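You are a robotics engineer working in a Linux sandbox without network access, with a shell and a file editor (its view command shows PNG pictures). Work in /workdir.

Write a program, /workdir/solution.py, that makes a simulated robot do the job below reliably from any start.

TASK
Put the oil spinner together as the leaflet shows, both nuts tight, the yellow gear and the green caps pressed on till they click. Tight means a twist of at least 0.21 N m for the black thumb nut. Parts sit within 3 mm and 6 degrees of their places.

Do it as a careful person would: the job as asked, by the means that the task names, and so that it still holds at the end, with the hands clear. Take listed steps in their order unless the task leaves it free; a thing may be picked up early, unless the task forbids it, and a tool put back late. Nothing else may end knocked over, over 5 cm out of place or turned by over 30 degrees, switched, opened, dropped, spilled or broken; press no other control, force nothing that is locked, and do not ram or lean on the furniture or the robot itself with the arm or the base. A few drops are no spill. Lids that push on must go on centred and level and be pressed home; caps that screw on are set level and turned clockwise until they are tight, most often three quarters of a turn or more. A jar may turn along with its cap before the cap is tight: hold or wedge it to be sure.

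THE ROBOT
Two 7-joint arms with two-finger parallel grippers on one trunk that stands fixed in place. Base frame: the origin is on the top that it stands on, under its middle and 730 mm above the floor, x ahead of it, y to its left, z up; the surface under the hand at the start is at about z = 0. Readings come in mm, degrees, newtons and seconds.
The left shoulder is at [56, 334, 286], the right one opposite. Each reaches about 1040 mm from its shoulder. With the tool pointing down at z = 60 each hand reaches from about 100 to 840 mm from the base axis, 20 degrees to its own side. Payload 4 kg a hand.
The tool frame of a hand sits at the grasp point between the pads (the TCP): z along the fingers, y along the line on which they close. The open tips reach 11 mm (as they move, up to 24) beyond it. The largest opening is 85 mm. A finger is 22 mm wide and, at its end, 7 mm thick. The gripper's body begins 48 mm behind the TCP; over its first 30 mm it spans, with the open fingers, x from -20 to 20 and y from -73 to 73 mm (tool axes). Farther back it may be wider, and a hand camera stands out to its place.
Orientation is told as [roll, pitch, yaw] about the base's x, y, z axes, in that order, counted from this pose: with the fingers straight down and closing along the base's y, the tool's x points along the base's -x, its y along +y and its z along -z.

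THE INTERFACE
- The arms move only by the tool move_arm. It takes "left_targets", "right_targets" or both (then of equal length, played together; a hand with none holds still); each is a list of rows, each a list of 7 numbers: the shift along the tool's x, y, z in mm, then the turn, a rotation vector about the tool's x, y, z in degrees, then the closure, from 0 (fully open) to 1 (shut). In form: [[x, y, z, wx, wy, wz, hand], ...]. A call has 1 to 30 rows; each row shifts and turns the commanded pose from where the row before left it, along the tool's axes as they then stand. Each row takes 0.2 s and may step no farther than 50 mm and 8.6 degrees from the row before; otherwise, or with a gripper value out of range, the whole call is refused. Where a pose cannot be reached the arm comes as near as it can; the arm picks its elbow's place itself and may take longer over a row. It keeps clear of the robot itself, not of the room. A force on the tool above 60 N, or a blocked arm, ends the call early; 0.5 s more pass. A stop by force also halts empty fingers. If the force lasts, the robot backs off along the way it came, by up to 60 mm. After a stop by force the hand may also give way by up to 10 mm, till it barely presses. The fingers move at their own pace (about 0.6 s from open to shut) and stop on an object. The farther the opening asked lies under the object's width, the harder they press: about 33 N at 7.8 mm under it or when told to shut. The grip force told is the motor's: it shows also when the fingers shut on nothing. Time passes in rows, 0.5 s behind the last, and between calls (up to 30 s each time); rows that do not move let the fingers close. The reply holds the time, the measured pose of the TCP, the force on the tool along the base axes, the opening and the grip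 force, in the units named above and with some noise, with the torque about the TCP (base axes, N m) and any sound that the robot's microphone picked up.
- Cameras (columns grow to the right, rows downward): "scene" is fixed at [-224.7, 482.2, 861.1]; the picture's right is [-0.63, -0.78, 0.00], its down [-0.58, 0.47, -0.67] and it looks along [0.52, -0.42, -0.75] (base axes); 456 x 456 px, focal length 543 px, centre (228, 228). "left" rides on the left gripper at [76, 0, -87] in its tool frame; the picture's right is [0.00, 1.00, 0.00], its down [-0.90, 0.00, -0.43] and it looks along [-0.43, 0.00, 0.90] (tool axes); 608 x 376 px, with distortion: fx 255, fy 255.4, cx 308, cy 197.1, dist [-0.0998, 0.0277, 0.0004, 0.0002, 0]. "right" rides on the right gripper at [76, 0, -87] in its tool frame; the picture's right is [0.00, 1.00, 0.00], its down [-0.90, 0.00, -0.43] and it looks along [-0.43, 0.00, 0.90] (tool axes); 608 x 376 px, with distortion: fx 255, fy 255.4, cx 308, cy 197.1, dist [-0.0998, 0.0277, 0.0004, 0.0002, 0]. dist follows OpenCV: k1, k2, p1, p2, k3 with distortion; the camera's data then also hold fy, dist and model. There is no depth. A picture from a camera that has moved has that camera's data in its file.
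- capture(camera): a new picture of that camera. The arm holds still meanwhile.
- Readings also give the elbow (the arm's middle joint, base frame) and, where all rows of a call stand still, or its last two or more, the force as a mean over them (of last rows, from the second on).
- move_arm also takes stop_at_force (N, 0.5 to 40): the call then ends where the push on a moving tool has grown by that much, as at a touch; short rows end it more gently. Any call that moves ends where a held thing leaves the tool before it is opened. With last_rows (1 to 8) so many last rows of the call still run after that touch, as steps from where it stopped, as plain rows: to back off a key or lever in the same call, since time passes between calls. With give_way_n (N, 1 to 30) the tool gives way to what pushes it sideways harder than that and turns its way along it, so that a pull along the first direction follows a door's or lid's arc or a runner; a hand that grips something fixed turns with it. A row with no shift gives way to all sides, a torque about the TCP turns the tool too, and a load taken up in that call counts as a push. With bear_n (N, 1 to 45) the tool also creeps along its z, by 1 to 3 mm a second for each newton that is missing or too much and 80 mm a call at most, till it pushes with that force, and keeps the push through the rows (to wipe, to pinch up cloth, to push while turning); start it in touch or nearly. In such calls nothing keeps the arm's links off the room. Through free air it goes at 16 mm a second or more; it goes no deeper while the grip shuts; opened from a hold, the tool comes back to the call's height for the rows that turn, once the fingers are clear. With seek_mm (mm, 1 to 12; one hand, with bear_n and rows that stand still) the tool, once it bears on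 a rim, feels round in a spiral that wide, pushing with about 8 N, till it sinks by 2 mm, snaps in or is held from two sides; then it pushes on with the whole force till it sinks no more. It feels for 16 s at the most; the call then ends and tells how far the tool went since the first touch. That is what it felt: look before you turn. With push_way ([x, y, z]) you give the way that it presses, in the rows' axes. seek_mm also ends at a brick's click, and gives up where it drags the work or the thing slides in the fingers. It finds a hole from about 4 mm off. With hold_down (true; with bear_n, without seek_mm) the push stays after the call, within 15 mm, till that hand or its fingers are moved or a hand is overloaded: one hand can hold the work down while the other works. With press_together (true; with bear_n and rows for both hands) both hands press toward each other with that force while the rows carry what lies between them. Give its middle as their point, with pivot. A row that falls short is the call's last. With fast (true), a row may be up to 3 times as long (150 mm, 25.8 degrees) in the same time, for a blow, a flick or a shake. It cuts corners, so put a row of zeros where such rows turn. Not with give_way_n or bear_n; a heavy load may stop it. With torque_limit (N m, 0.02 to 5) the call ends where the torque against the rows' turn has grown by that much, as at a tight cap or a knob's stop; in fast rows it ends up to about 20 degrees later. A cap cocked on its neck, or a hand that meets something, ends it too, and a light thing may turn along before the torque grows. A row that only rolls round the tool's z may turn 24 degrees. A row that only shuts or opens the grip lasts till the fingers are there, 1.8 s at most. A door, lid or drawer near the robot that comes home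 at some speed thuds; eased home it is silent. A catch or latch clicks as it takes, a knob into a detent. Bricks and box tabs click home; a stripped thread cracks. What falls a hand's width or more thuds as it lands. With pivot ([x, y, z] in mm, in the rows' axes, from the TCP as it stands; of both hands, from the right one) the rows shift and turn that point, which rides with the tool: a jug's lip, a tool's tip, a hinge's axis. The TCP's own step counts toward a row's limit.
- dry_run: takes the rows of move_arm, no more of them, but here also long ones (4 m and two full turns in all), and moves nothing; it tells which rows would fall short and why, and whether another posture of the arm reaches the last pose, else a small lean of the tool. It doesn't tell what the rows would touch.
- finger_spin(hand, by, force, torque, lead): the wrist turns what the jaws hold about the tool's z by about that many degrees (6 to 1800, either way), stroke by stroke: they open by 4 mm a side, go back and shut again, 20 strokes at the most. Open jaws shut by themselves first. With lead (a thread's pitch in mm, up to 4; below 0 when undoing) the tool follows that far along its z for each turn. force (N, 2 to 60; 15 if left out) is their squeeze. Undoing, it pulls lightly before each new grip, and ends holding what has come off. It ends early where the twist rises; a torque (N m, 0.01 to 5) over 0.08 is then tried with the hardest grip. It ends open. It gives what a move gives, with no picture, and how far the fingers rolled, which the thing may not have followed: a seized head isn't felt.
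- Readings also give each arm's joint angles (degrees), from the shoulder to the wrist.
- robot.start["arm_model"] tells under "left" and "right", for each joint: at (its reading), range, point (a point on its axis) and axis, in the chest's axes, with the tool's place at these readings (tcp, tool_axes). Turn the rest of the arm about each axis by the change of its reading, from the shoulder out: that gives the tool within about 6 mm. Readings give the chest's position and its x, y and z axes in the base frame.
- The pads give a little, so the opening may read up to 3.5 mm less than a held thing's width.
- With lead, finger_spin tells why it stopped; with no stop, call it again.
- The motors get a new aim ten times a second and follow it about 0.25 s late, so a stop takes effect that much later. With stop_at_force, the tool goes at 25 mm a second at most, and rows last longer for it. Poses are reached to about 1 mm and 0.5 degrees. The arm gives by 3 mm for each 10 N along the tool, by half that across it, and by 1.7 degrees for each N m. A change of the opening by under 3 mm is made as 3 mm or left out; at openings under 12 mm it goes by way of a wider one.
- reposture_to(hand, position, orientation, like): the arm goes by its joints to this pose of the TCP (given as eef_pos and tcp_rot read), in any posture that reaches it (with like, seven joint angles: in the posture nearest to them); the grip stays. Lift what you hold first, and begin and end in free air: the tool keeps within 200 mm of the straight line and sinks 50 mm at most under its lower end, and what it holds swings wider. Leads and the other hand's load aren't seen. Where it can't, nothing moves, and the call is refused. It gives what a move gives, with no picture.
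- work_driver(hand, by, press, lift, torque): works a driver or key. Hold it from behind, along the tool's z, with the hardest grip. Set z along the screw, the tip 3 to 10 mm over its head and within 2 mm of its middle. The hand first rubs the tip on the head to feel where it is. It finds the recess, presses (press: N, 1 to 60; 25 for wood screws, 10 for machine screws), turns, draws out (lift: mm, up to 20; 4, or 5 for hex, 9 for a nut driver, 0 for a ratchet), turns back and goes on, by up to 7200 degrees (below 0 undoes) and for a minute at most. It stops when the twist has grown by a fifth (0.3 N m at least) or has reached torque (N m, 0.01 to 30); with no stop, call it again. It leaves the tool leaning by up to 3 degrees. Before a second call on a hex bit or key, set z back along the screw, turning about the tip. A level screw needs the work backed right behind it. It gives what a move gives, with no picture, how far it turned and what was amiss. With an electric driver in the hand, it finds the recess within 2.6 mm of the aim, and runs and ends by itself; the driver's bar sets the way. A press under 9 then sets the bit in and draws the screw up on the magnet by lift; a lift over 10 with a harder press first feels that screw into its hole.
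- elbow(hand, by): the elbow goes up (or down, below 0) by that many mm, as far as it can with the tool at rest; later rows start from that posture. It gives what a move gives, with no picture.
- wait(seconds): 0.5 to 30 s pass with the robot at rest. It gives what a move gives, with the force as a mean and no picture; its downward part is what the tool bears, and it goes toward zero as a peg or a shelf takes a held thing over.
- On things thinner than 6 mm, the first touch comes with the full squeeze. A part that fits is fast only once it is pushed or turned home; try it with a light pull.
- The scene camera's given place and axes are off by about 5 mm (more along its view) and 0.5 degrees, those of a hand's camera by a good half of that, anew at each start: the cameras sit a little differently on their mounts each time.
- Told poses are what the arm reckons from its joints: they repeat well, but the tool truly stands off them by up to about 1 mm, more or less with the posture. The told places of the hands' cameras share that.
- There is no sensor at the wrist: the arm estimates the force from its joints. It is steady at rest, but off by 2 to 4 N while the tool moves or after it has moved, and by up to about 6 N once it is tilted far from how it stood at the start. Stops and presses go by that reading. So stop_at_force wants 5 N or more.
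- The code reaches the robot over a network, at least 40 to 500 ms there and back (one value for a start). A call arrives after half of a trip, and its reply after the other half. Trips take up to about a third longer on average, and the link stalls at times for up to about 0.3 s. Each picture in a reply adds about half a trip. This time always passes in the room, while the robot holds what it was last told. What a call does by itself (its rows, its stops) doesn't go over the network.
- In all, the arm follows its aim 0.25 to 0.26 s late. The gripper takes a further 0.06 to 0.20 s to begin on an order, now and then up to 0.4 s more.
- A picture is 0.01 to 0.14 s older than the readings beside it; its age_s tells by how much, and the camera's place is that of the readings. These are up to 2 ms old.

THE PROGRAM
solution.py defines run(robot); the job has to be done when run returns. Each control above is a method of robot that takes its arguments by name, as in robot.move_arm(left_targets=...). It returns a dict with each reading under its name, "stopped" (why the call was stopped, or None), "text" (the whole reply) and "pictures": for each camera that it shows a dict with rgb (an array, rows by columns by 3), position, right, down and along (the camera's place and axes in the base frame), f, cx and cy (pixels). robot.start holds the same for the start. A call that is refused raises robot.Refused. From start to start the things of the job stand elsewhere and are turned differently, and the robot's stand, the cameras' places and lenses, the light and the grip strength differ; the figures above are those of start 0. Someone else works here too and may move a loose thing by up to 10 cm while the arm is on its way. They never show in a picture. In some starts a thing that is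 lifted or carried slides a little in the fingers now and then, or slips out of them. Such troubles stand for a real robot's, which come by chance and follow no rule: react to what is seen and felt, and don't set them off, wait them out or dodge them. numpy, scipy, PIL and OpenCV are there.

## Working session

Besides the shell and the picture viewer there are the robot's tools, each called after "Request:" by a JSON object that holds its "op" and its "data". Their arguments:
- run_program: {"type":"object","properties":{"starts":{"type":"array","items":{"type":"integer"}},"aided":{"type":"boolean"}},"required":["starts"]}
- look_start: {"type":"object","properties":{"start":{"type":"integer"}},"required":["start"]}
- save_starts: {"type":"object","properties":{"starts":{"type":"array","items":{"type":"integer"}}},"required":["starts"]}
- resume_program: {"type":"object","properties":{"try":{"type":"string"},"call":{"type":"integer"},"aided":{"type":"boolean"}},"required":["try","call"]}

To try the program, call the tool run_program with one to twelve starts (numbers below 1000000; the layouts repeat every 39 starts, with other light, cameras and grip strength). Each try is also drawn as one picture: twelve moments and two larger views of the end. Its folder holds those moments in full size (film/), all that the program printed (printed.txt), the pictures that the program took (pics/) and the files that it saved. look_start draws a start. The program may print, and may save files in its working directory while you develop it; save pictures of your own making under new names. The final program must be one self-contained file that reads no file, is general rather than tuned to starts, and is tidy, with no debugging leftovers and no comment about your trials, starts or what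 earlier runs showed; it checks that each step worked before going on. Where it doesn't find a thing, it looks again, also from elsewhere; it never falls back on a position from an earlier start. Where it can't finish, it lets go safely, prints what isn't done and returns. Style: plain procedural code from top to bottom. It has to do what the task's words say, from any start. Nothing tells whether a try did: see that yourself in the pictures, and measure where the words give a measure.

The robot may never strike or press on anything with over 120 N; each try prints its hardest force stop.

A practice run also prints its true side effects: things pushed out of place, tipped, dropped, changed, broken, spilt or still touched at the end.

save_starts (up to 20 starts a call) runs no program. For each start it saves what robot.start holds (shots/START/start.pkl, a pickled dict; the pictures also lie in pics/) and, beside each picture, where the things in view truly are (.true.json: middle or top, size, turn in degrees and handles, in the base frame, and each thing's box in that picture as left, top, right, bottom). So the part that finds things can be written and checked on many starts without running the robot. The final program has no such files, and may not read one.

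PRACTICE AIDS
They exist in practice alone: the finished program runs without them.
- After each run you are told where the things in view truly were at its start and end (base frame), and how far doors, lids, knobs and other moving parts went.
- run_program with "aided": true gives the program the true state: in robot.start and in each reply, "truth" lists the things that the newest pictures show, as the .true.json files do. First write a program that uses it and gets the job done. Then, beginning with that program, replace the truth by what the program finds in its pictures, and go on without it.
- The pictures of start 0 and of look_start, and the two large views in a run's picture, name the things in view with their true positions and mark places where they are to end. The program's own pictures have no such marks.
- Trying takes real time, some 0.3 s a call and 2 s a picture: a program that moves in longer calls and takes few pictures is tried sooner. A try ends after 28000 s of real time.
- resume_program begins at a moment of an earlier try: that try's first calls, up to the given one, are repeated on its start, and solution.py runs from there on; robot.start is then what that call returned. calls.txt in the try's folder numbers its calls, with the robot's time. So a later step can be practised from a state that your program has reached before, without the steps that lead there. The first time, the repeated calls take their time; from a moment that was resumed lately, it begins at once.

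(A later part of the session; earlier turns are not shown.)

```bash
cd /workdir && cat src/p0_head.py src/p1*.py
```

```text
"""Puts the oil spinner together as its leaflet shows.

Lengths are in mm, angles in degrees, forces in N. A pose is a 4 x 4 matrix in the base frame.
A part's own frame has its origin in the middle of its underside.
"""
from functools import lru_cache
from itertools import islice, product

import cv2
import numpy as np
from scipy.linalg import block_diag
from scipy.spatial.transform import Rotation

HANDS = ("left", "right")
UP = np.array([0.0, 0.0, 1.0])
TOOL_DOWN = np.diag([-1.0, 1.0, -1.0])

state = {}    # the robot, its last reading, and what is known of its arms and cameras
things = []   # the parts found so far: kind, pose, and the step that has put them on


class Trouble(Exception):
    """A step did not work as planned."""


# ---------------------------------------------------------------- the parts' shapes

def cylinder(r, z0, z1, x=0.0, bore=0.0, bevel=0.0, edges="top foot side"):
    return dict(r=r, z0=z0, z1=z1, x=x, bore=bore, bevel=bevel, edges=edges.split())


def block(length, width, z0, z1, bevel=0.0):
    return dict(half=(length / 2, width / 2), z0=z0, z1=z1, x=0.0, bevel=bevel, edges=["top"])


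def hole(r, z, x=0.0):
    return dict(r=r, z0=z, z1=z, x=x, bore=0.0, bevel=0.0, edges=["hole" if z else "mouth"])


POST_X, SPINDLE_X, WHITE_X, CRANK_X, HANDLE_X = 121.0, -29.0, 1.0, 51.0, 22.5

SHAPES = {
    "base": [block(277.5, 109.6, 0, 14, bevel=3.0),
             cylinder(9.9, 14, 122, -POST_X, edges="side"), cylinder(9.9, 14, 122, POST_X, edges="side"),
             cylinder(3.9, 122, 154, -POST_X, edges="side"), cylinder(3.9, 122, 154, POST_X, edges="side"),
             cylinder(10, 14, 40, SPINDLE_X, edges="side"), cylinder(3.9, 40, 68, SPINDLE_X, edges="side")],
    "pad": [cylinder(27.9, 0, 10, edges="top"), hole(10.8, 10)],
    "tub": [cylinder(70.5, 0, 74, bore=68.2, bevel=1.0, edges="top bore"), cylinder(68, 0, 3, edges="")],
    "bush": [cylinder(10.7, 0, 10, edges="top side"), hole(4.6, 10), hole(4.6, 0)],
    "basket": [cylinder(55.5, 0, 46, bore=53, bevel=1.0, edges="top"), cylinder(54, 0, 3, edges=""),
               cylinder(8, 3, 40, edges=""), cylinder(4, 40, 100, edges="")],
    "lid": [cylinder(72, 0, 9.5, edges="top"), cylinder(15.8, 5, 26, edges="top side")],
    "bridge": [block(274, 32, 0, 12), hole(4.6, 12, -POST_X), hole(4.6, 12, POST_X), hole(4.6, 12, SPINDLE_X),
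               cylinder(3.9, 12, 38, WHITE_X, edges="side"), cylinder(3.9, 12, 38, CRANK_X, edges="side")],
    "nut": [cylinder(13.8, 6, 16, edges="top"), cylinder(8, 0, 6, edges=""), hole(4.0, 16), hole(4.0, 0)],
    "yellow": [cylinder(12.4, 0, 11.5, edges="top"), cylinder(9, 11.5, 23, bevel=3.7, edges="top side"), hole(4, 0)],
    "white": [cylinder(18.8, 0, 12, edges="top"), hole(4.2, 12)],
    "crank": [cylinder(32.4, 0, 12, edges="top"), hole(4.1, 12), cylinder(6.8, 12, 46, HANDLE_X, bevel=2.8)],
    "cap": [cylinder(8, 0, 18, bevel=4.0), hole(4.2, 0)],
}
COUNT = {kind: 2 if kind in ("nut", "cap") else 1 for kind in SHAPES}
RESTS = dict(cap=(90, 180), yellow=(90, 110, 180), nut=(45, 90, 180), bush=(90,), white=(90,), crank=(90, 148),
             basket=(90, 136), lid=(180,))    # the leans at which a fallen part can come to rest
TURNED = ("base", "bridge", "crank")    # parts that are not round
NAMES = dict(base="base", pad="red pad", tub="steel tub", bush="brass bush", basket="sieve basket", lid="lid",
             bridge="gear bridge", nut="thumb nut", yellow="yellow gear", white="white gear", crank="crank wheel",
             cap="green cap")

# The leaflet's steps: the part, what carries it and where along that, the height of its underside
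# when it is home, and the height of the peg that it goes over.
STEPS = [dict(zip(("kind", "on", "x", "seat", "top"), row)) for row in (
    ("pad", "base", SPINDLE_X, 14, 68), ("tub", "base", SPINDLE_X, 24, 68), ("bush", "base", SPINDLE_X, 40, 68),
    ("basket", "base", SPINDLE_X, 50, 68), ("lid", "base", SPINDLE_X, 92, 150), ("bridge", "base", 0.0, 122, 154),
    ("nut", "base", -POST_X, 134, 154), ("nut", "base", POST_X, 134, 154), ("yellow", "bridge", SPINDLE_X, 135, 150),
    ("white", "bridge", WHITE_X, 134, 160), ("crank", "bridge", CRANK_X, 134, 160),
    ("cap", "bridge", WHITE_X, 147, 160), ("cap", "bridge", CRANK_X, 147, 160))]
NUT_PITCH, NUT_TWIST = 1.5, 0.38
PRESSED, PRESS = ("yellow", "cap"), 33.0


def the(kind):
    return next(thing for thing in things if thing["kind"] == kind)


def carrier(step):
    """The part whose peg a step uses; the base stands in for the bridge until that is on."""
    return the(step["on"]) if the(step["on"])["step"] else the("base")


def seat_pose(step):
    pose = carrier(step)["pose"]
    return level_pose(*carry(pose, [step["x"], 0, 0])[:2], step["seat"], yaw_of(pose))


# ---------------------------------------------------------------- poses

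def make_pose(position, rotation=np.eye(3)):
    pose = np.eye(4)
    pose[:3, :3], pose[:3, 3] = rotation, position
    return pose


def turn(axis, angle):
    return Rotation.from_euler(axis, angle, degrees=True).as_matrix()


def level_pose(x, y, z=0.0, yaw=0.0):
    return make_pose([x, y, z], turn("z", yaw))


def tool_axes(yaw, tilt=0.0):
    """The tool pointing down, turned by yaw, then leant by tilt about the line on which it closes."""
    return turn("z", yaw) @ TOOL_DOWN @ turn("y", tilt)


def yaw_of(pose):
    return float(np.degrees(np.arctan2(-pose[0, 1], pose[1, 1])))


def lean_of(pose):
    return float(np.degrees(np.arccos(np.clip(pose[2, 2], -1, 1))))


def fallen(pose):
    return lean_of(pose) > 8


def wrap(angle):
    return (angle + 180.0) % 360.0 - 180.0


def shifted(pose, x=0.0, y=0.0, z=0.0):
    return level_pose(x, y, z) @ pose


def carry(pose, points):
    return np.asarray(points) @ pose[:3, :3].T + pose[:3, 3]


def unit(vectors):
    return vectors / (np.linalg.norm(vectors, axis=-1, keepdims=True) + 1e-12)


def apart(a, b):
    """The distance between two poses, seen from above."""
    return float(np.linalg.norm(a[:2, 3] - b[:2, 3]))


# ---------------------------------------------------------------- the arms and what is in their way

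CELL, MAP_LOW, MAP_SIZE = 2.0, np.array([-300.0, -900.0]), (620, 1150)
WALL, TALLEST = 900.0, 270.0
MAST = [((0, 0, 0), (0, 0, 95), 62), ((-95, 0, 115), (40, 0, 115), 40),
        ((-11, 2, 126), (-54, 212, 610), 22), ((-54, 212, 610), (-54, 212, 790), 50)]
PARKED = [0.0, 0.0, 0.0, 30.0, 0.0, 62.0]


def read_arms():
    """Takes the shoulders, link lengths and joint senses from the robot's own model."""
    start = state["robot"].start
    for hand in HANDS:
        model = start["arm_model"][hand]
        point = np.array(model["point"] + [model["tcp"]]) + start["chest position"]
        state[hand] = dict(
            shoulder=np.array([point[0, 0], point[0, 1], point[1, 2]]),
            links=[np.linalg.norm(point[b] - point[a]) for a, b in ((1, 3), (3, 5), (5, 7))],
            sense=np.sign(model["axis"][0][2]), opening=85.0, parked=False, mount=np.zeros(6), calibrated=False)


def other(hand):
    return HANDS[1 - HANDS.index(hand)]


def tool(hand):
    reading = state["reading"]
    return make_pose(reading[hand + "_eef_pos"], turn("xyz", reading[hand + "_tcp_rot"]) @ TOOL_DOWN)


def opening(hand):
    return state["reading"][hand + "_opening"]


def wrist_roll(hand):
    """The tool's yaw from the arm's swing as the last joint tells it: 180 in the middle of its range."""
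    return 180 + state[hand]["sense"] * state["reading"][hand + "_joint angles"][6]


def finger_reach(width):
    """How far the finger tips reach beyond the TCP at an opening."""
    return 57.15 * np.cos(np.arcsin(width / 114.3 - 0.084)) - 32.0


def hand_blocks(width):
    """The hand as boxes (low corner, high corner) in the tool frame."""
    half, tip = width / 2, finger_reach(width)
    boxes = [((-20, -42, -100), (20, 42, -46)), ((-40, -40, -200), (40, 40, -96)), ((-56, -20, -120), (-38, 20, -80)),
             ((40, -15, -120), (96, 15, -79)), ((36, -47, -170), (78, 47, -133))]
    for x, y0, y1, z0, z1 in ((11, half, half + 7.5, tip - 6, tip), (11, half, half + 14, tip - 40, tip - 6),
                              (19, half, half + 33, tip - 60, tip - 39),
                              (19, half, min(half + 46, 75), tip - 76, tip - 60),
                              (19, half, max(half + 33, 65), tip - 100, tip - 76)):
        boxes += [((-x, y0, z0), (x, y1, z1)), ((-x, -y1, z0), (x, -y0, z1))]
    return np.array(boxes, float)


def box_points(low, high, step=7.0):
    axes = [np.linspace(a, b, int(np.ceil((b - a) / step)) + 1) for a, b in zip(low, high)]
    points = np.stack(np.meshgrid(*axes), -1).reshape(-1, 3)
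    return points[((points == low) | (points == high)).any(1)]


@lru_cache(None)
def hand_points(width):
    return np.vstack([box_points(low, high, 7.0 if high[2] > -90 else 12.0) for low, high in hand_blocks(width)])


@lru_cache(None)
def part_points(kind):
    """Points on a part's underside and top."""
    points = []
    for solid in SHAPES[kind]:
        x, y = solid.get("half") or (solid["r"], solid["r"])
        grid = box_points((-x, -y, 0), (x, y, 0), 6.0)
        if "r" in solid:
            grid *= np.minimum(1, solid["r"] / (np.linalg.norm(grid, axis=1, keepdims=True) + 1e-9))
        points += [grid + [solid["x"], 0, solid["z0"]], grid + [solid["x"], 0, solid["z1"]]]
    return np.vstack(points)


def middle_of(kind, pose):
    return carry(pose, part_points(kind).mean(0))


def rest_pose(kind, place, yaw, lean):
    """A part that rests on a place, leant about its own y axis."""
    axes = turn("z", yaw) @ turn("y", lean)
    points = part_points(kind) @ axes.T
    return make_pose(place - np.append(points[:, :2].mean(0), points[:, 2].min()), axes)


def cells(points):
    index = np.round((np.asarray(points)[..., :2] - MAP_LOW) / CELL).astype(int)
    return np.clip(index[..., 0], 0, MAP_SIZE[0] - 1), np.clip(index[..., 1], 0, MAP_SIZE[1] - 1)


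def disc(radius):
    n = int(round(radius / CELL))
    return cv2.getStructuringElement(cv2.MORPH_ELLIPSE, (2 * n + 1, 2 * n + 1))


def draw_part(heights, kind, pose):
    """Raises a height map to a part's solids."""
    around = np.radians(np.arange(0, 360, 10))
    ring = np.stack([np.cos(around), np.sin(around), 0 * around], 1)
    for solid in SHAPES[kind]:
        if "half" in solid:
            outline = np.array([[1, 1, 0], [1, -1, 0], [-1, -1, 0], [-1, 1, 0]]) * [*solid["half"], 0]
        else:
            outline = ring * solid["r"]
        points = carry(pose, np.vstack([outline + [solid["x"], 0, z] for z in (solid["z0"], solid["z1"])]))
        corners = cv2.convexHull(np.stack(cells(points)[::-1], 1).astype(np.int32))
        mask = np.zeros(MAP_SIZE, np.uint8)
        if solid.get("bore") and pose[2, 2] > 0.99:
            cv2.polylines(mask, [corners], True, 1, 2)
        else:
            cv2.fillConvexPoly(mask, corners, 1)
        np.maximum(heights, points[:, 2].max(), out=heights, where=mask > 0)


def height_map(without=None, planned=0):
    """How high things stand over each cell of the table, with so many steps taken as done."""
    heights = state["clutter"].copy()
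    for thing in things:
        if thing is not without:
            draw_part(heights, thing["kind"], thing["pose"])
    for step in STEPS[:planned]:
        draw_part(heights, step["kind"], seat_pose(step))
    return heights


def postures(hand, poses):
    """Joint angles, elbows and wrists for tool poses, with the elbow straight above the arm's line."""
    arm = state[hand]
    upper, fore, last = arm["links"]
    wrist = poses[:, :3, 3] - last * poses[:, :3, 2]
    offset = wrist - arm["shoulder"]
    span = np.linalg.norm(offset, axis=1)
    swing = np.arctan2(offset[:, 1], offset[:, 0])
    bend = np.pi - np.arccos(np.clip((upper ** 2 + fore ** 2 - span ** 2) / (2 * upper * fore), -1, 1))
    lean = np.arccos(offset[:, 2] / span) - np.arccos(
        np.clip((upper ** 2 + span ** 2 - fore ** 2) / (2 * upper * span), -1, 1))
    forearm = Rotation.from_euler("ZY", np.stack([swing, lean + bend], 1)).as_matrix()
    rest = forearm.transpose(0, 2, 1) @ poses[:, :3, :3] @ np.diag([-1.0, -1.0, 1.0])
    twist = np.arctan(rest[:, 1, 2] / (rest[:, 0, 2] + 1e-9)) * (np.hypot(rest[:, 0, 2], rest[:, 1, 2]) > 0.03)
    rest = Rotation.from_euler("Z", -twist[:, None]).as_matrix() @ rest
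    nod, roll = np.arctan2(rest[:, 0, 2], rest[:, 2, 2]), np.arctan2(rest[:, 1, 0], rest[:, 1, 1])
    sense = arm["sense"]
    joints = np.degrees(np.stack([sense * swing, lean, 0 * lean, bend, -sense * twist, nod, -sense * roll], 1))
    elbow = arm["shoulder"] + upper * np.stack(
        [np.sin(lean) * np.cos(swing), np.sin(lean) * np.sin(swing), np.cos(lean)], 1)
    return joints, elbow, wrist


def gap_to_line(points, a, b):
    a, b = np.asarray(a, float), np.asarray(b, float)
    along = np.clip((points - a) @ (b - a) / ((b - a) @ (b - a)), 0, 1)
    return np.linalg.norm(points - a - along[..., None] * (b - a), axis=-1)


def reachable(hand, poses, points, slack=0.0):
    """Which tool poses the arm can take, with its links and the given tool points clear of the robot."""
    poses = np.asarray(poses)
    joints, elbow, wrist = postures(hand, poses)
    low = np.array([-150, -14, -1, 12, -50, -110, -162]) - slack * np.array([5, 6, 0, 3, 45, 4, 20])
    high = np.array([150, 110, 1, 142.5, 50, 110, 162]) + slack * np.array([5, 5, 0, 1.5, 45, 4, 20])
    good = ((joints >= low) & (joints <= high)).all(1)
    shoulder, far = state[hand]["shoulder"], state[other(hand)]["shoulder"]
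    share = np.linspace(0, 1, 9)[:, None, None]
    links = np.concatenate([shoulder + share * (elbow - shoulder), elbow + share * (wrist - elbow),
                            wrist + 0.45 * share * (poses[:, :3, 3] - wrist)])
    held = points[::5] @ poses[:, :3, :3].transpose(0, 2, 1) + poses[:, None, :3, 3]
    margin = 14 - 6 * slack
    for a, b, radius in MAST + [(far * [1, 1, 0], far + 440 * UP, 52)]:
        good &= gap_to_line(links, a, b).min(0) > radius + 46 + margin
        good &= gap_to_line(held, a, b).min(1) > radius + margin
    return good & (gap_to_line(held, shoulder * [1, 1, 0], shoulder).min(1) > 50 + margin)


def headroom(poses, points, heights):
    """For each pose, the least height of the tool points over a height map."""
    placed = points @ poses[:, :3, :3].transpose(0, 2, 1) + poses[:, None, :3, 3]
    return (placed[..., 2] - heights[cells(placed)]).min(1)


def margins(heights):
    """A height map widened by several margins, each with the price of coming that near; the narrowest is last."""
    return [(cv2.dilate(heights, disc(margin)), price) for margin, price in ((22, 1), (12, 2), (6, 5), (2, np.inf))]


def crowding(poses, points, room):
    """A cost for each pose: 0 with room all round, rising as things come near the points, infinite in touch."""
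    cost, near = np.zeros(len(poses)), np.arange(len(poses))
    for heights, price in room:
        near = near[headroom(poses[near], points, heights) < 0.2]
        cost[near] += price
    return cost


def round_shoulder(hand, pose):
    """A tool pose as the wrist's radius, swing and rise from the shoulder, and the tool's yaw from the swing and tilt."""
    offset = pose[:3, 3] - state[hand]["links"][2] * pose[:3, 2] - state[hand]["shoulder"]
    swing = np.degrees(np.arctan2(offset[1], offset[0]))
    tilt = np.degrees(np.arctan2(pose[2, 0], -pose[2, 2]))
    return np.array([np.hypot(*offset[:2]), swing, offset[2], (yaw_of(pose) - swing) % 360, tilt])


def plan_route(hand, start, goal, points, heights, rolled=180.0):
    """Tool poses from start to goal: up, round the shoulder just over what stands there, and down."""
    arm = state[hand]
    upper, fore, last = arm["links"]
    a, b = round_shoulder(hand, start), round_shoulder(hand, goal)
    a[3] = rolled + wrap(a[3] - rolled)
    length = np.hypot(b[0] - a[0], np.radians(b[1] - a[1]) * max(a[0], b[0]))
    count = int(max(length / 12, abs(b[3] - a[3] + b[1] - a[1]) / 4, abs(b[4] - a[4]) / 2, 2)) + 2
    share = np.linspace(0, 1, count)
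    radius, swing, rise, yaw, tilt = (a + share[:, None] * (b - a)).T
    low = np.concatenate([rise[:1], np.full(count - 2, rise.min()), rise[-1:]])
    poses = np.array([make_pose([0, 0, 0], tool_axes(y + s, t)) for y, s, t in zip(yaw, swing, tilt)])
    outward = np.stack([np.cos(np.radians(swing)), np.sin(np.radians(swing)), 0 * swing], 1)
    ramp = 14 * np.maximum(0, abs(np.arange(count)[:, None] - np.arange(count)) - 2)
    wide = np.maximum(heights, cv2.dilate(heights * (heights < WALL), disc(14)))
    best = None
    for least, bulge in product([low, rise] if state["held"] else [rise], (0, -90, 90, -200, 200, -330)):
        up, lack = least, np.zeros(count)
        for _ in range(5):
            up = np.minimum((up + lack - ramp).max(1), 420)
            far = np.sqrt((upper + fore - 5) ** 2 - up ** 2)
            out = np.clip(radius + bulge * np.minimum(1, 4 * np.minimum(share, 1 - share)), 150 + 0.27 * up, far)
            up = np.maximum(up, np.sqrt(np.maximum(256 ** 2 - out ** 2, 0)))
            poses[:, :3, 3] = arm["shoulder"] + last * poses[:, :3, 2] + out[:, None] * outward + up[:, None] * UP
            lack = np.maximum(0, 16 - headroom(poses, points, wide))
            if lack.max() < 3:
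                break
        cost = up.mean() + 0.15 * abs(bulge)
        if lack.max() < 3 and (best is None or cost < best[0]) and reachable(hand, poses, points, 1.0).all():
            best = cost, list(poses.copy())
        if best and best[0] < least.mean() + 25:
            break
    if best is None:
        return None
    first, final = (shifted(end, z=max(0, near[2, 3] - end[2, 3]) * (1.0 if apart(end, near) < 3 else 0.5))
                    for end, near in ((start, best[1][0]), (goal, best[1][-1])))
    return [first] + best[1] + [final, goal]


def ready_pose(hand, yaw, tilt=0.0):
    """High over the table in front of the shoulder, a little toward the robot's middle."""
    x, y, _ = state[hand]["shoulder"]
    return make_pose([x + 310, 0.85 * y, 320], tool_axes(yaw - np.sign(y) * 9, tilt))


def ready_for(hand, pose):
    """The ready pose with the wrist rolled and bent about as it is at another pose."""
    yaw, tilt = round_shoulder(hand, pose)[3:]
    return ready_pose(hand, np.clip(yaw, 40, 320), np.clip(tilt, -15, 15))


def gets_to(hand, pose, points, heights):
    return plan_route(hand, ready_for(hand, pose), pose, points, heights) is not None


def command(name, **arguments):
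    """Calls the robot and keeps its reading."""
    try:
        reply = getattr(state["robot"], name)(**arguments)
    except state["robot"].Refused as refusal:
        raise Trouble(f"{name} was refused: {refusal}")
    if "left_eef_pos" in reply:
        state["reading"] = reply
    state["heard"] += "".join(line for line in reply["text"].splitlines() if line.startswith("heard"))
    return reply


def send_rows(hand, rows, **options):
    closure = float(np.clip(1 - state[hand]["opening"] / 85.0, 0, 1))
    for first in range(0, len(rows), 30):
        targets = [[*map(float, row), closure] for row in rows[first:first + 30]]
        reply = command("move_arm", **{hand + "_targets": targets}, **options)
        if reply["stopped"] or "out of reach" in reply["text"]:
            break
    return reply


def rows_through(start, poses, step):
    """Rows that lead through the poses; short stretches that run on straight are joined."""
    def between(a, b):
        relative = np.linalg.inv(a) @ b
        return relative[:3, 3], Rotation.from_matrix(relative[:3, :3]).as_rotvec(degrees=True)

    rows, here, index = [], start, 0
    while index < len(poses):
        while index + 1 < len(poses):
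            shift, spin = between(here, poses[index + 1])
            bend = gap_to_line(poses[index][:3, 3], here[:3, 3] + 1e-6, poses[index + 1][:3, 3])
            if np.linalg.norm(shift) > step or np.linalg.norm(spin) > 8.4 or bend > 1.5:
                break
            index += 1
        shift, spin = between(here, poses[index])
        parts = int(np.ceil(max(np.linalg.norm(shift) / step, np.linalg.norm(spin) / 8.4, 1)))
        for part in range(parts):
            rows.append([*Rotation.from_rotvec(-spin * part / parts, degrees=True).apply(shift / parts), *spin / parts])
        here, index = poses[index], index + 1
    return rows


def raise_elbow(hand):
    """The arm swings its elbow out as the tool turns; this brings it back over the arm's line."""
    _, elbow, _ = postures(hand, tool(hand)[None])
    if np.linalg.norm(elbow[0] - state["reading"][hand + "_elbow"]) > 45:
        command("elbow", hand=hand, by=150)


def arrived(hand, pose):
    error = np.linalg.inv(tool(hand)) @ pose
    return np.linalg.norm(error[:3, 3]) < 5 and np.trace(error[:3, :3]) > 2.997


def follow(hand, poses, step=40.0):
    """Moves through free air, and checks that the tool has arrived."""
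    while poses:
        turned = np.cumsum([abs(wrap(yaw_of(b) - yaw_of(a))) for a, b in zip([tool(hand)] + poses, poses)])
        count = max(1, int((turned < 90).sum()))
        stretch, poses = poses[:count], poses[count:]
        reply = send_rows(hand, rows_through(tool(hand), stretch, step))
        if not reply["stopped"] and "out of reach" not in reply["text"] and not arrived(hand, stretch[-1]):
            reply = send_rows(hand, rows_through(tool(hand), stretch[-1:], step))
        if reply["stopped"] or not arrived(hand, stretch[-1]):
            raise Trouble(f"the {hand} hand did not arrive ({reply['stopped'] or 'out of reach'})")
        if turned[count - 1] > 10:
            raise_elbow(hand)


def rise(hand, height, step=10.0):
    follow(hand, [shifted(tool(hand), z=height)], step)


def settle(hand, goal):
    """Corrects what is left over on the way to a pose; small errors only by half, as the joints stick."""
    for _ in range(4):
        here = tool(hand)
        error = goal[:3, 3] - here[:3, 3]
        spin = Rotation.from_matrix(goal[:3, :3] @ here[:3, :3].T).magnitude()
        if np.hypot(*error[:2]) < 0.4 and abs(error[2]) < 0.8 and spin < np.radians(0.15):
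            break
        follow(hand, [make_pose(here[:3, 3] + error * (1.0 if np.linalg.norm(error) > 1.6 else 0.5), goal[:3, :3])])


def set_fingers(hand, width):
    state[hand]["opening"] = float(np.clip(width, 0, 85))
    send_rows(hand, [[0] * 6])


def reposture(hand, pose, joints):
    angles = Rotation.from_matrix(pose[:3, :3] @ TOOL_DOWN).as_euler("xyz", degrees=True)
    reply = command("reposture_to", hand=hand, position=pose[:3, 3].tolist(), orientation=angles.tolist(),
                    like=[float(angle) for angle in joints])
    if reply["stopped"]:
        raise Trouble(f"the {hand} arm was stopped: {reply['stopped']}")


def park(hand):
    """Stands the arm upright, out of the other arm's way."""
    arm = state[hand]
    if arm["parked"]:
        return
    travel(hand, ready_pose(hand, np.clip(wrist_roll(hand), 40, 320)))
    roll = float(np.clip(state["reading"][hand + "_joint angles"][6], -150, 150))
    pose = make_pose(arm["shoulder"])
    for angle, length in zip(PARKED[1::2], arm["links"]):
        pose = pose @ make_pose([0, 0, 0], turn("y", angle)) @ make_pose([0, 0, length])
    reposture(hand, pose @ make_pose([0, 0, 0], turn("z", 180 - arm["sense"] * roll)), PARKED + [roll])
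    arm["parked"] = True


def wake(hand, yaw=180.0):
    """Makes this arm the one that works; the other one is parked."""
    park(other(hand))
    if state[hand]["parked"]:
        pose = ready_pose(hand, np.clip(yaw, 40, 320))
        reposture(hand, pose, postures(hand, pose[None])[0][0])
        state[hand]["parked"] = False


def load_points(hand):
    """The hand's points together with those of the part that it holds."""
    points = hand_points(round(max(opening(hand), state[hand]["opening"])))
    if state["held"]:
        points = np.vstack([points, carry(state["held"]["hold"]["in_hand"], part_points(state["held"]["kind"]))])
    return points


def unwind(hand):
    """Where the upper arm has stood upright, the joints at its ends are wound up against each other: sets them straight."""
    if abs(state["reading"][hand + "_joint angles"][2]) > 45:
        heights = height_map(state["held"])
        near = cv2.dilate(heights * (heights < WALL), disc(30))
        rise(hand, max(1, 50 - headroom(tool(hand)[None], load_points(hand), near)[0]), 25.0)
        reposture(hand, tool(hand), postures(hand, tool(hand)[None])[0][0])


def travel(hand, goal):
    """Takes the hand, with what it holds, to a pose over all that stands between; if need be by its ready place."""
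    if state[hand]["parked"]:
        wake(hand, round_shoulder(hand, goal)[3])
    unwind(hand)
    points, heights, start, rolled = load_points(hand), height_map(state["held"]), tool(hand), wrist_roll(hand)
    legs = [plan_route(hand, start, goal, points, heights, rolled)]
    if not all(legs):
        stops = [start, ready_pose(hand, np.clip(rolled, 40, 320), round_shoulder(hand, start)[4] / 2),
                 ready_for(hand, goal), goal]
        legs = [plan_route(hand, a, b, points, heights, rolled if a is start else 180) for a, b in zip(stops, stops[1:])]
        legs[0] = legs[0] or plan_route(hand, *stops[:2], points, np.minimum(heights, TALLEST), rolled)
    if not all(legs):
        raise Trouble(f"the {hand} hand has no way to {np.round(goal[:3, 3])}")
    follow(hand, sum(legs, []), 30.0 if state["held"] else 45.0)
```

```bash
cd /workdir && cat src/p2*.py
```

```text
# ---------------------------------------------------------------- pictures, and fitting a part's edges to them

FIXED, FREE = 1e-3, 30.0
ON_LEVEL = np.array([FREE, FREE, FIXED, FIXED, FIXED, FREE])    # how far x, y, z and the three turns may change
MOUNT_SPREAD = np.array([2.5, 2.5, 3.0, 0.4, 0.4, 0.4])


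def make_view(camera, picture):
    """A picture with its camera's data; a hand's camera is placed by the hand's reading."""
    view = dict(camera=camera, image=cv2.GaussianBlur(picture["rgb"].astype(np.float32), (0, 0), 0.6),
                told=make_pose(picture["position"], Rotation.from_matrix(
                    np.array([picture["right"], picture["down"], picture["along"]]).T).as_matrix()),
                focal=np.array([picture["f"], picture.get("fy", picture["f"])]),
                centre=np.array([picture["cx"], picture["cy"]]), dist=picture.get("dist", np.zeros(5)))
    if camera in HANDS:
        view.update(tool=tool(camera), opening=opening(camera))
    return view


def look(camera):
    return make_view(camera, command("capture", camera=camera)["pictures"][camera])


def nudge(change):
    return make_pose(change[:3], Rotation.from_rotvec(change[3:], degrees=True).as_matrix())


def eye_pose(view):
    return view["told"] @ nudge(state[view["camera"]]["mount"]) if view["camera"] in HANDS else view["told"]


def project(view, points):
    """Pixels of points in the base frame; those behind or far beside the camera land outside the picture."""
    eye = eye_pose(view)
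    local = (points - eye[:3, 3]) @ eye[:3, :3]
    x, y = np.moveaxis(np.clip(local[..., :2] / np.maximum(local[..., 2:], 1.0), -2.2, 2.2), -1, 0)
    k1, k2, p1, p2, k3 = view["dist"]
    r2 = x * x + y * y
    scale = 1 + r2 * (k1 + r2 * (k2 + r2 * k3))
    bent = np.stack([x * scale + 2 * p1 * x * y + p2 * (r2 + 2 * x * x),
                     y * scale + p1 * (r2 + 2 * y * y) + 2 * p2 * x * y], -1)
    return bent * view["focal"] + view["centre"]


def in_picture(view, pixels, border=2.0):
    size = np.array(view["image"].shape[1::-1])
    return ((pixels >= border) & (pixels <= size - 1 - border)).all(-1)


def sample(image, pixels):
    flat = pixels.reshape(-1, pixels.shape[-2], 2).astype(np.float32)
    values = cv2.remap(image, flat[..., 0], flat[..., 1], cv2.INTER_LINEAR, borderMode=cv2.BORDER_REPLICATE)
    return values.reshape(pixels.shape[:-1] + image.shape[2:])


def crosses_box(points, eye, low, high):
    """Whether the lines of sight from the points to the eye pass through a box."""
    ray = eye - points
    ray = np.where(abs(ray) < 1e-9, 1e-9, ray)
    a, b = (low - points) / ray, (high - points) / ray
    return np.maximum(np.minimum(a, b).max(-1), 0) < np.minimum(np.maximum(a, b).min(-1), 1)


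def hidden_by(solids, pose, points, eye, grow):
    """Which points some solids, grown by so much, hide from the eye."""
    inverse = np.linalg.inv(pose)
    points, eye = carry(inverse, points), carry(inverse, eye)
    hidden = np.zeros(len(points), bool)
    for solid in solids:
        extra = grow - (0.45 * solid["bevel"] if grow < 0 else 0)
        z0, z1 = solid["z0"] - extra, solid["z1"] + extra
        if "half" in solid:
            x, y = np.array(solid["half"]) + extra
            hidden |= crosses_box(points, eye, np.array([-x, -y, z0]), np.array([x, y, z1]))
        elif solid["z1"] > solid["z0"]:
            start, ray = points - [solid["x"], 0, 0], eye - points
            rise = np.where(abs(ray[:, 2]) < 1e-9, 1e-9, ray[:, 2])
            a, b = np.sort(np.clip([(z0 - start[:, 2]) / rise, (z1 - start[:, 2]) / rise], 0, 1), axis=0)
            nearest = np.clip(-(start * ray)[:, :2].sum(1) / ((ray[:, :2] ** 2).sum(1) + 1e-9), a, b)
            radii = [np.linalg.norm((start + t[:, None] * ray)[:, :2], axis=1) for t in (nearest, a, b)]
            hidden |= (b > a) & (radii[0] < solid["r"] + extra) & (np.maximum(*radii[1:]) > solid["bore"] - extra)
    return hidden


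def hidden_by_hand(view, points):
    if "tool" not in view:
        return np.zeros(len(points), bool)
    inverse = np.linalg.inv(view["tool"])
    boxes = hand_blocks(view["opening"])
    boxes = boxes[boxes[:, 1, 0] < 30]
    return crosses_box(carry(inverse, points)[:, None], carry(inverse, eye_pose(view)[:3, 3]),
                       boxes[:, 0] - 1.5, boxes[:, 1] + 1.5).any(1)


def robot_feet():
    return [0 * UP] + [state[hand]["shoulder"] * [1, 1, 0] for hand in HANDS]


def hidden_by_robot(view, points):
    hidden = hidden_by_hand(view, points)
    for foot, height in zip(robot_feet(), (150, 330, 330)):
        hidden |= hidden_by([cylinder(50, 0, height)], make_pose(foot), points, eye_pose(view)[:3, 3], 0)
    return hidden


def edge_points(kind, eye, every):
    """Points on a part's clearest edges, or on every one, as seen from the eye in its own frame; their directions."""
    edges = []    # points, the normals of the two faces that meet there, the bevel between them
    for solid in SHAPES[kind]:
        z0, z1, bevel = solid["z0"], solid["z1"], solid["bevel"]
        if "half" in solid:
            for axis, sign in ((0, 1), (0, -1), (1, 1), (1, -1)):
                out, along = sign * np.eye(3)[axis], np.eye(3)[1 - axis]
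                span = solid["half"][1 - axis] - bevel - 2
                line = out * solid["half"][axis] + np.linspace(-span, span, int(8 + span / 4))[:, None] * along
                edges += [(line + z1 * UP, out, UP, bevel), (line + z0 * UP, out, -UP, 0.0)][:1 + (bevel > 0)]
            continue
        centre = np.array([solid["x"], 0, 0])
        around = np.linspace(0, 2 * np.pi, int(16 + 1.2 * solid["r"]), endpoint=False)
        out = np.stack([np.cos(around), np.sin(around), 0 * around], 1)
        rims = dict(top=(solid["r"], z1, out, UP, bevel), foot=(solid["r"], z0, out, -UP, 0.0),
                    hole=(solid["r"], z1, -out, UP, 0.0), mouth=(solid["r"], z0, -out, -UP, 0.0),
                    bore=(solid["bore"], z1, -out, UP, 0.0))
        for name in sorted({*solid["edges"], *(["top", "foot", "side"] if every and z1 > z0 + 3 else [])}):
            if name in rims:
                radius, z, *faces = rims[name]
                edges.append((centre + radius * out + z * UP, *faces))
            elif np.hypot(*(eye - centre)[:2]) > 1.5 * solid["r"]:
                bearing = np.arctan2(*(eye - centre)[1::-1])
                spread = np.arccos(solid["r"] / np.hypot(*(eye - centre)[:2]))
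                levels = np.linspace(z0 + 2, z1 - bevel - 2, int(3 + (z1 - z0) / 8))[:, None] * UP
                for angle in (bearing - spread, bearing + spread):
                    normal = np.array([np.cos(angle), np.sin(angle), 0])
                    edges.append((centre + solid["r"] * normal + levels, normal, np.cross(UP, normal), -1.0))
    points, first, second = (np.vstack([np.broadcast_to(edge[i], edge[0].shape) for edge in edges]) for i in range(3))
    bevel = np.concatenate([np.full(len(edge[0]), edge[3]) for edge in edges])
    sight, tangents = unit(eye - points), np.cross(first, second)
    facing = np.stack([(first * sight).sum(1), (second * sight).sum(1)]) > 0
    across = unit(np.cross(tangents, sight))
    across *= np.sign((across * (first + second)).sum(1, keepdims=True))
    points = points + np.maximum(bevel, 0)[:, None] * (across - first - second)
    seen = (bevel < 0) | (facing[0] != facing[1]) | (facing.all(0) & (bevel < 0.5))
    return points[seen], tangents[seen]


def scan_edges(view, thing, reach):
    """The picture's contrast across each visible edge point of a part, within reach pixels of it."""
    pose, eye = thing["pose"], eye_pose(view)[:3, 3]
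    points, tangents = edge_points(thing["kind"], carry(np.linalg.inv(pose), eye), "trial" in thing or fallen(pose))
    points, tangents = carry(pose, points), tangents @ pose[:3, :3].T
    pixels = project(view, points)
    seen = in_picture(view, pixels, 5) & ~hidden_by(SHAPES[thing["kind"]], pose, points, eye, -0.3)
    seen &= ~hidden_by_hand(view, points)
    for near in things:
        if near is not thing and not near["lost"] and seen.any():
            seen &= ~hidden_by(SHAPES[near["kind"]], near["pose"], points + 0.5 * UP, eye, 0.3)
    points, tangents, pixels = points[seen], tangents[seen], pixels[seen]
    if len(points) < 4:
        return None
    slopes = np.stack([project(view, points + 0.1 * axis) - pixels for axis in np.eye(3)], -1) / 0.1
    along = unit((slopes @ tangents[..., None])[..., 0])
    across = along[:, ::-1] * [1, -1]
    offsets = np.arange(-reach - 0.5, reach + 0.6, 0.5)
    lines = pixels[:, None] + offsets[:, None] * across[:, None]
    colours = np.mean([sample(view["image"], lines + side * along[:, None]) for side in (-1.5, 0, 1.5)], 0)
    contrast = np.linalg.norm(colours[:, 2:] - colours[:, :-2], axis=-1)
    relative = contrast / (np.linalg.norm(colours[:, 1:-1], axis=-1) + 40)
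    pull = (across[:, None] @ slopes)[:, 0]
    per_degree = np.radians(1.0)
    lens = eye_pose(view)[:3, :3]
    return dict(offsets=offsets[1:-1], contrast=contrast, strength=relative / (relative + 0.05), pixels=pixels,
                by_part=np.hstack([pull, per_degree * np.cross(points - pose[:3, 3], pull)]),
                by_mount=-np.hstack([pull @ lens, per_degree * np.cross(points - eye, pull) @ lens]))


def move_thing(thing, change):
    pose = thing["pose"]
    thing["pose"] = make_pose(pose[:3, 3] + change[:3], nudge(change)[:3, :3] @ pose[:3, :3])


def search_fit(views, thing, within, axes=np.eye(3)[:2]):
    """Shifts a part along two axes, and turns it if it is long, to where its edges meet most contrast."""
    scans = [scan for scan in (scan_edges(view, thing, int(2.4 * within) + 2) for view in views) if scan]
    if not scans:
        return
    steps = np.linspace(-within, within, 2 * int(min(within * 1.5, 16)) + 1)
    turns = np.linspace(-within, within, 11) / 4 if thing["kind"] in ("base", "bridge") else [0.0]
    a, b, spin = (grid.reshape(-1, 1) for grid in np.meshgrid(steps, steps, turns))
    changes = np.hstack([a * axes[0] + b * axes[1], 0 * spin, 0 * spin, spin]).astype(np.float32)
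    score = 0
    for scan in scans:
        some = slice(None, None, 1 + len(scan["pixels"]) // 120)
        strength = scan["strength"][some]
        index = np.round((changes @ scan["by_part"][some].T.astype(np.float32) - scan["offsets"][0]) * 2).astype(int)
        score = score + strength[np.arange(len(strength)), np.clip(index, 0, strength.shape[1] - 1)].sum(1)
    move_thing(thing, changes[np.argmax(score * (1 - 0.05 * np.hypot(a, b)[:, 0] / within))].astype(float))


def nearest_edges(scan, width):
    """For each edge point: how many pixels away the likeliest edge lies, and how clear it is."""
    contrast, offsets = scan["contrast"], scan["offsets"]
    peaks = (contrast[:, 1:-1] >= contrast[:, :-2]) & (contrast[:, 1:-1] > contrast[:, 2:])
    merit = peaks * scan["strength"][:, 1:-1] * np.exp(-0.5 * (offsets[1:-1] / width) ** 2)
    index, rows = merit.argmax(1) + 1, np.arange(len(contrast))
    left, middle, right = (contrast[rows, index + k] for k in (-1, 0, 1))
    fine = np.clip(0.5 * (right - left) / np.maximum(2 * middle - left - right, 1e-6), -1, 1)
    return offsets[index] + 0.5 * fine, scan["strength"][rows, index] * peaks.any(1)


def refine_fit(views, group, spread=ON_LEVEL, axes=np.eye(3), hand=None, widths=(2.5, 1.5, 1.0, 1.0)):
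    """Least squares of the parts' poses, and of the hand's camera mount if a hand is named.

    The spread tells how far a part may shift along and turn about the axes. Each part gets its support:
    about 0.6 where clear edges lie all along its outline, 0.2 on bare table; its evidence also grows with their length.
    """
    total = np.zeros(6 * len(group) + 6)
    both = np.kron(np.eye(2), axes)
    prior = block_diag(*[both / np.square(spread) @ both.T] * len(group),
                       np.diag((MOUNT_SPREAD if hand else np.full(6, FIXED)) ** -2.0))
    for width in widths:
        rows, misses, weights = [np.zeros((0, len(total)))], [np.zeros(0)], [np.zeros(0)]
        for number, thing in enumerate(group):
            supports = [np.zeros(0)]
            for view in views:
                scan = scan_edges(view, thing, int(2 * width) + 1)
                if scan:
                    miss, clear = nearest_edges(scan, width)
                    row = np.zeros((len(miss), len(total)))
                    row[:, 6 * number:6 * number + 6], row[:, -6:] = scan["by_part"], scan["by_mount"]
                    rows.append(row), misses.append(miss), weights.append(clear ** 2)
                    supports.append(clear * np.exp(-0.5 * (miss / 1.2) ** 2))
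            supports = np.concatenate(supports)
            thing.update(support=supports.sum() / max(len(supports), 12), evidence=(supports - 0.43).sum())
        rows, misses, weights = np.vstack(rows), np.concatenate(misses), np.concatenate(weights)
        total[-6:] = state[hand]["mount"] if hand else 0
        change = np.zeros(len(total))
        for _ in range(4):
            robust = weights / (1 + ((misses - rows @ change) / (0.5 * width)) ** 2)
            change = np.linalg.solve(rows.T * robust @ rows + prior, rows.T @ (robust * misses) - prior @ total)
        total += change
        for number, thing in enumerate(group):
            move_thing(thing, change[6 * number:6 * number + 6])
        if hand:
            state[hand]["mount"] = total[-6:].copy()
```

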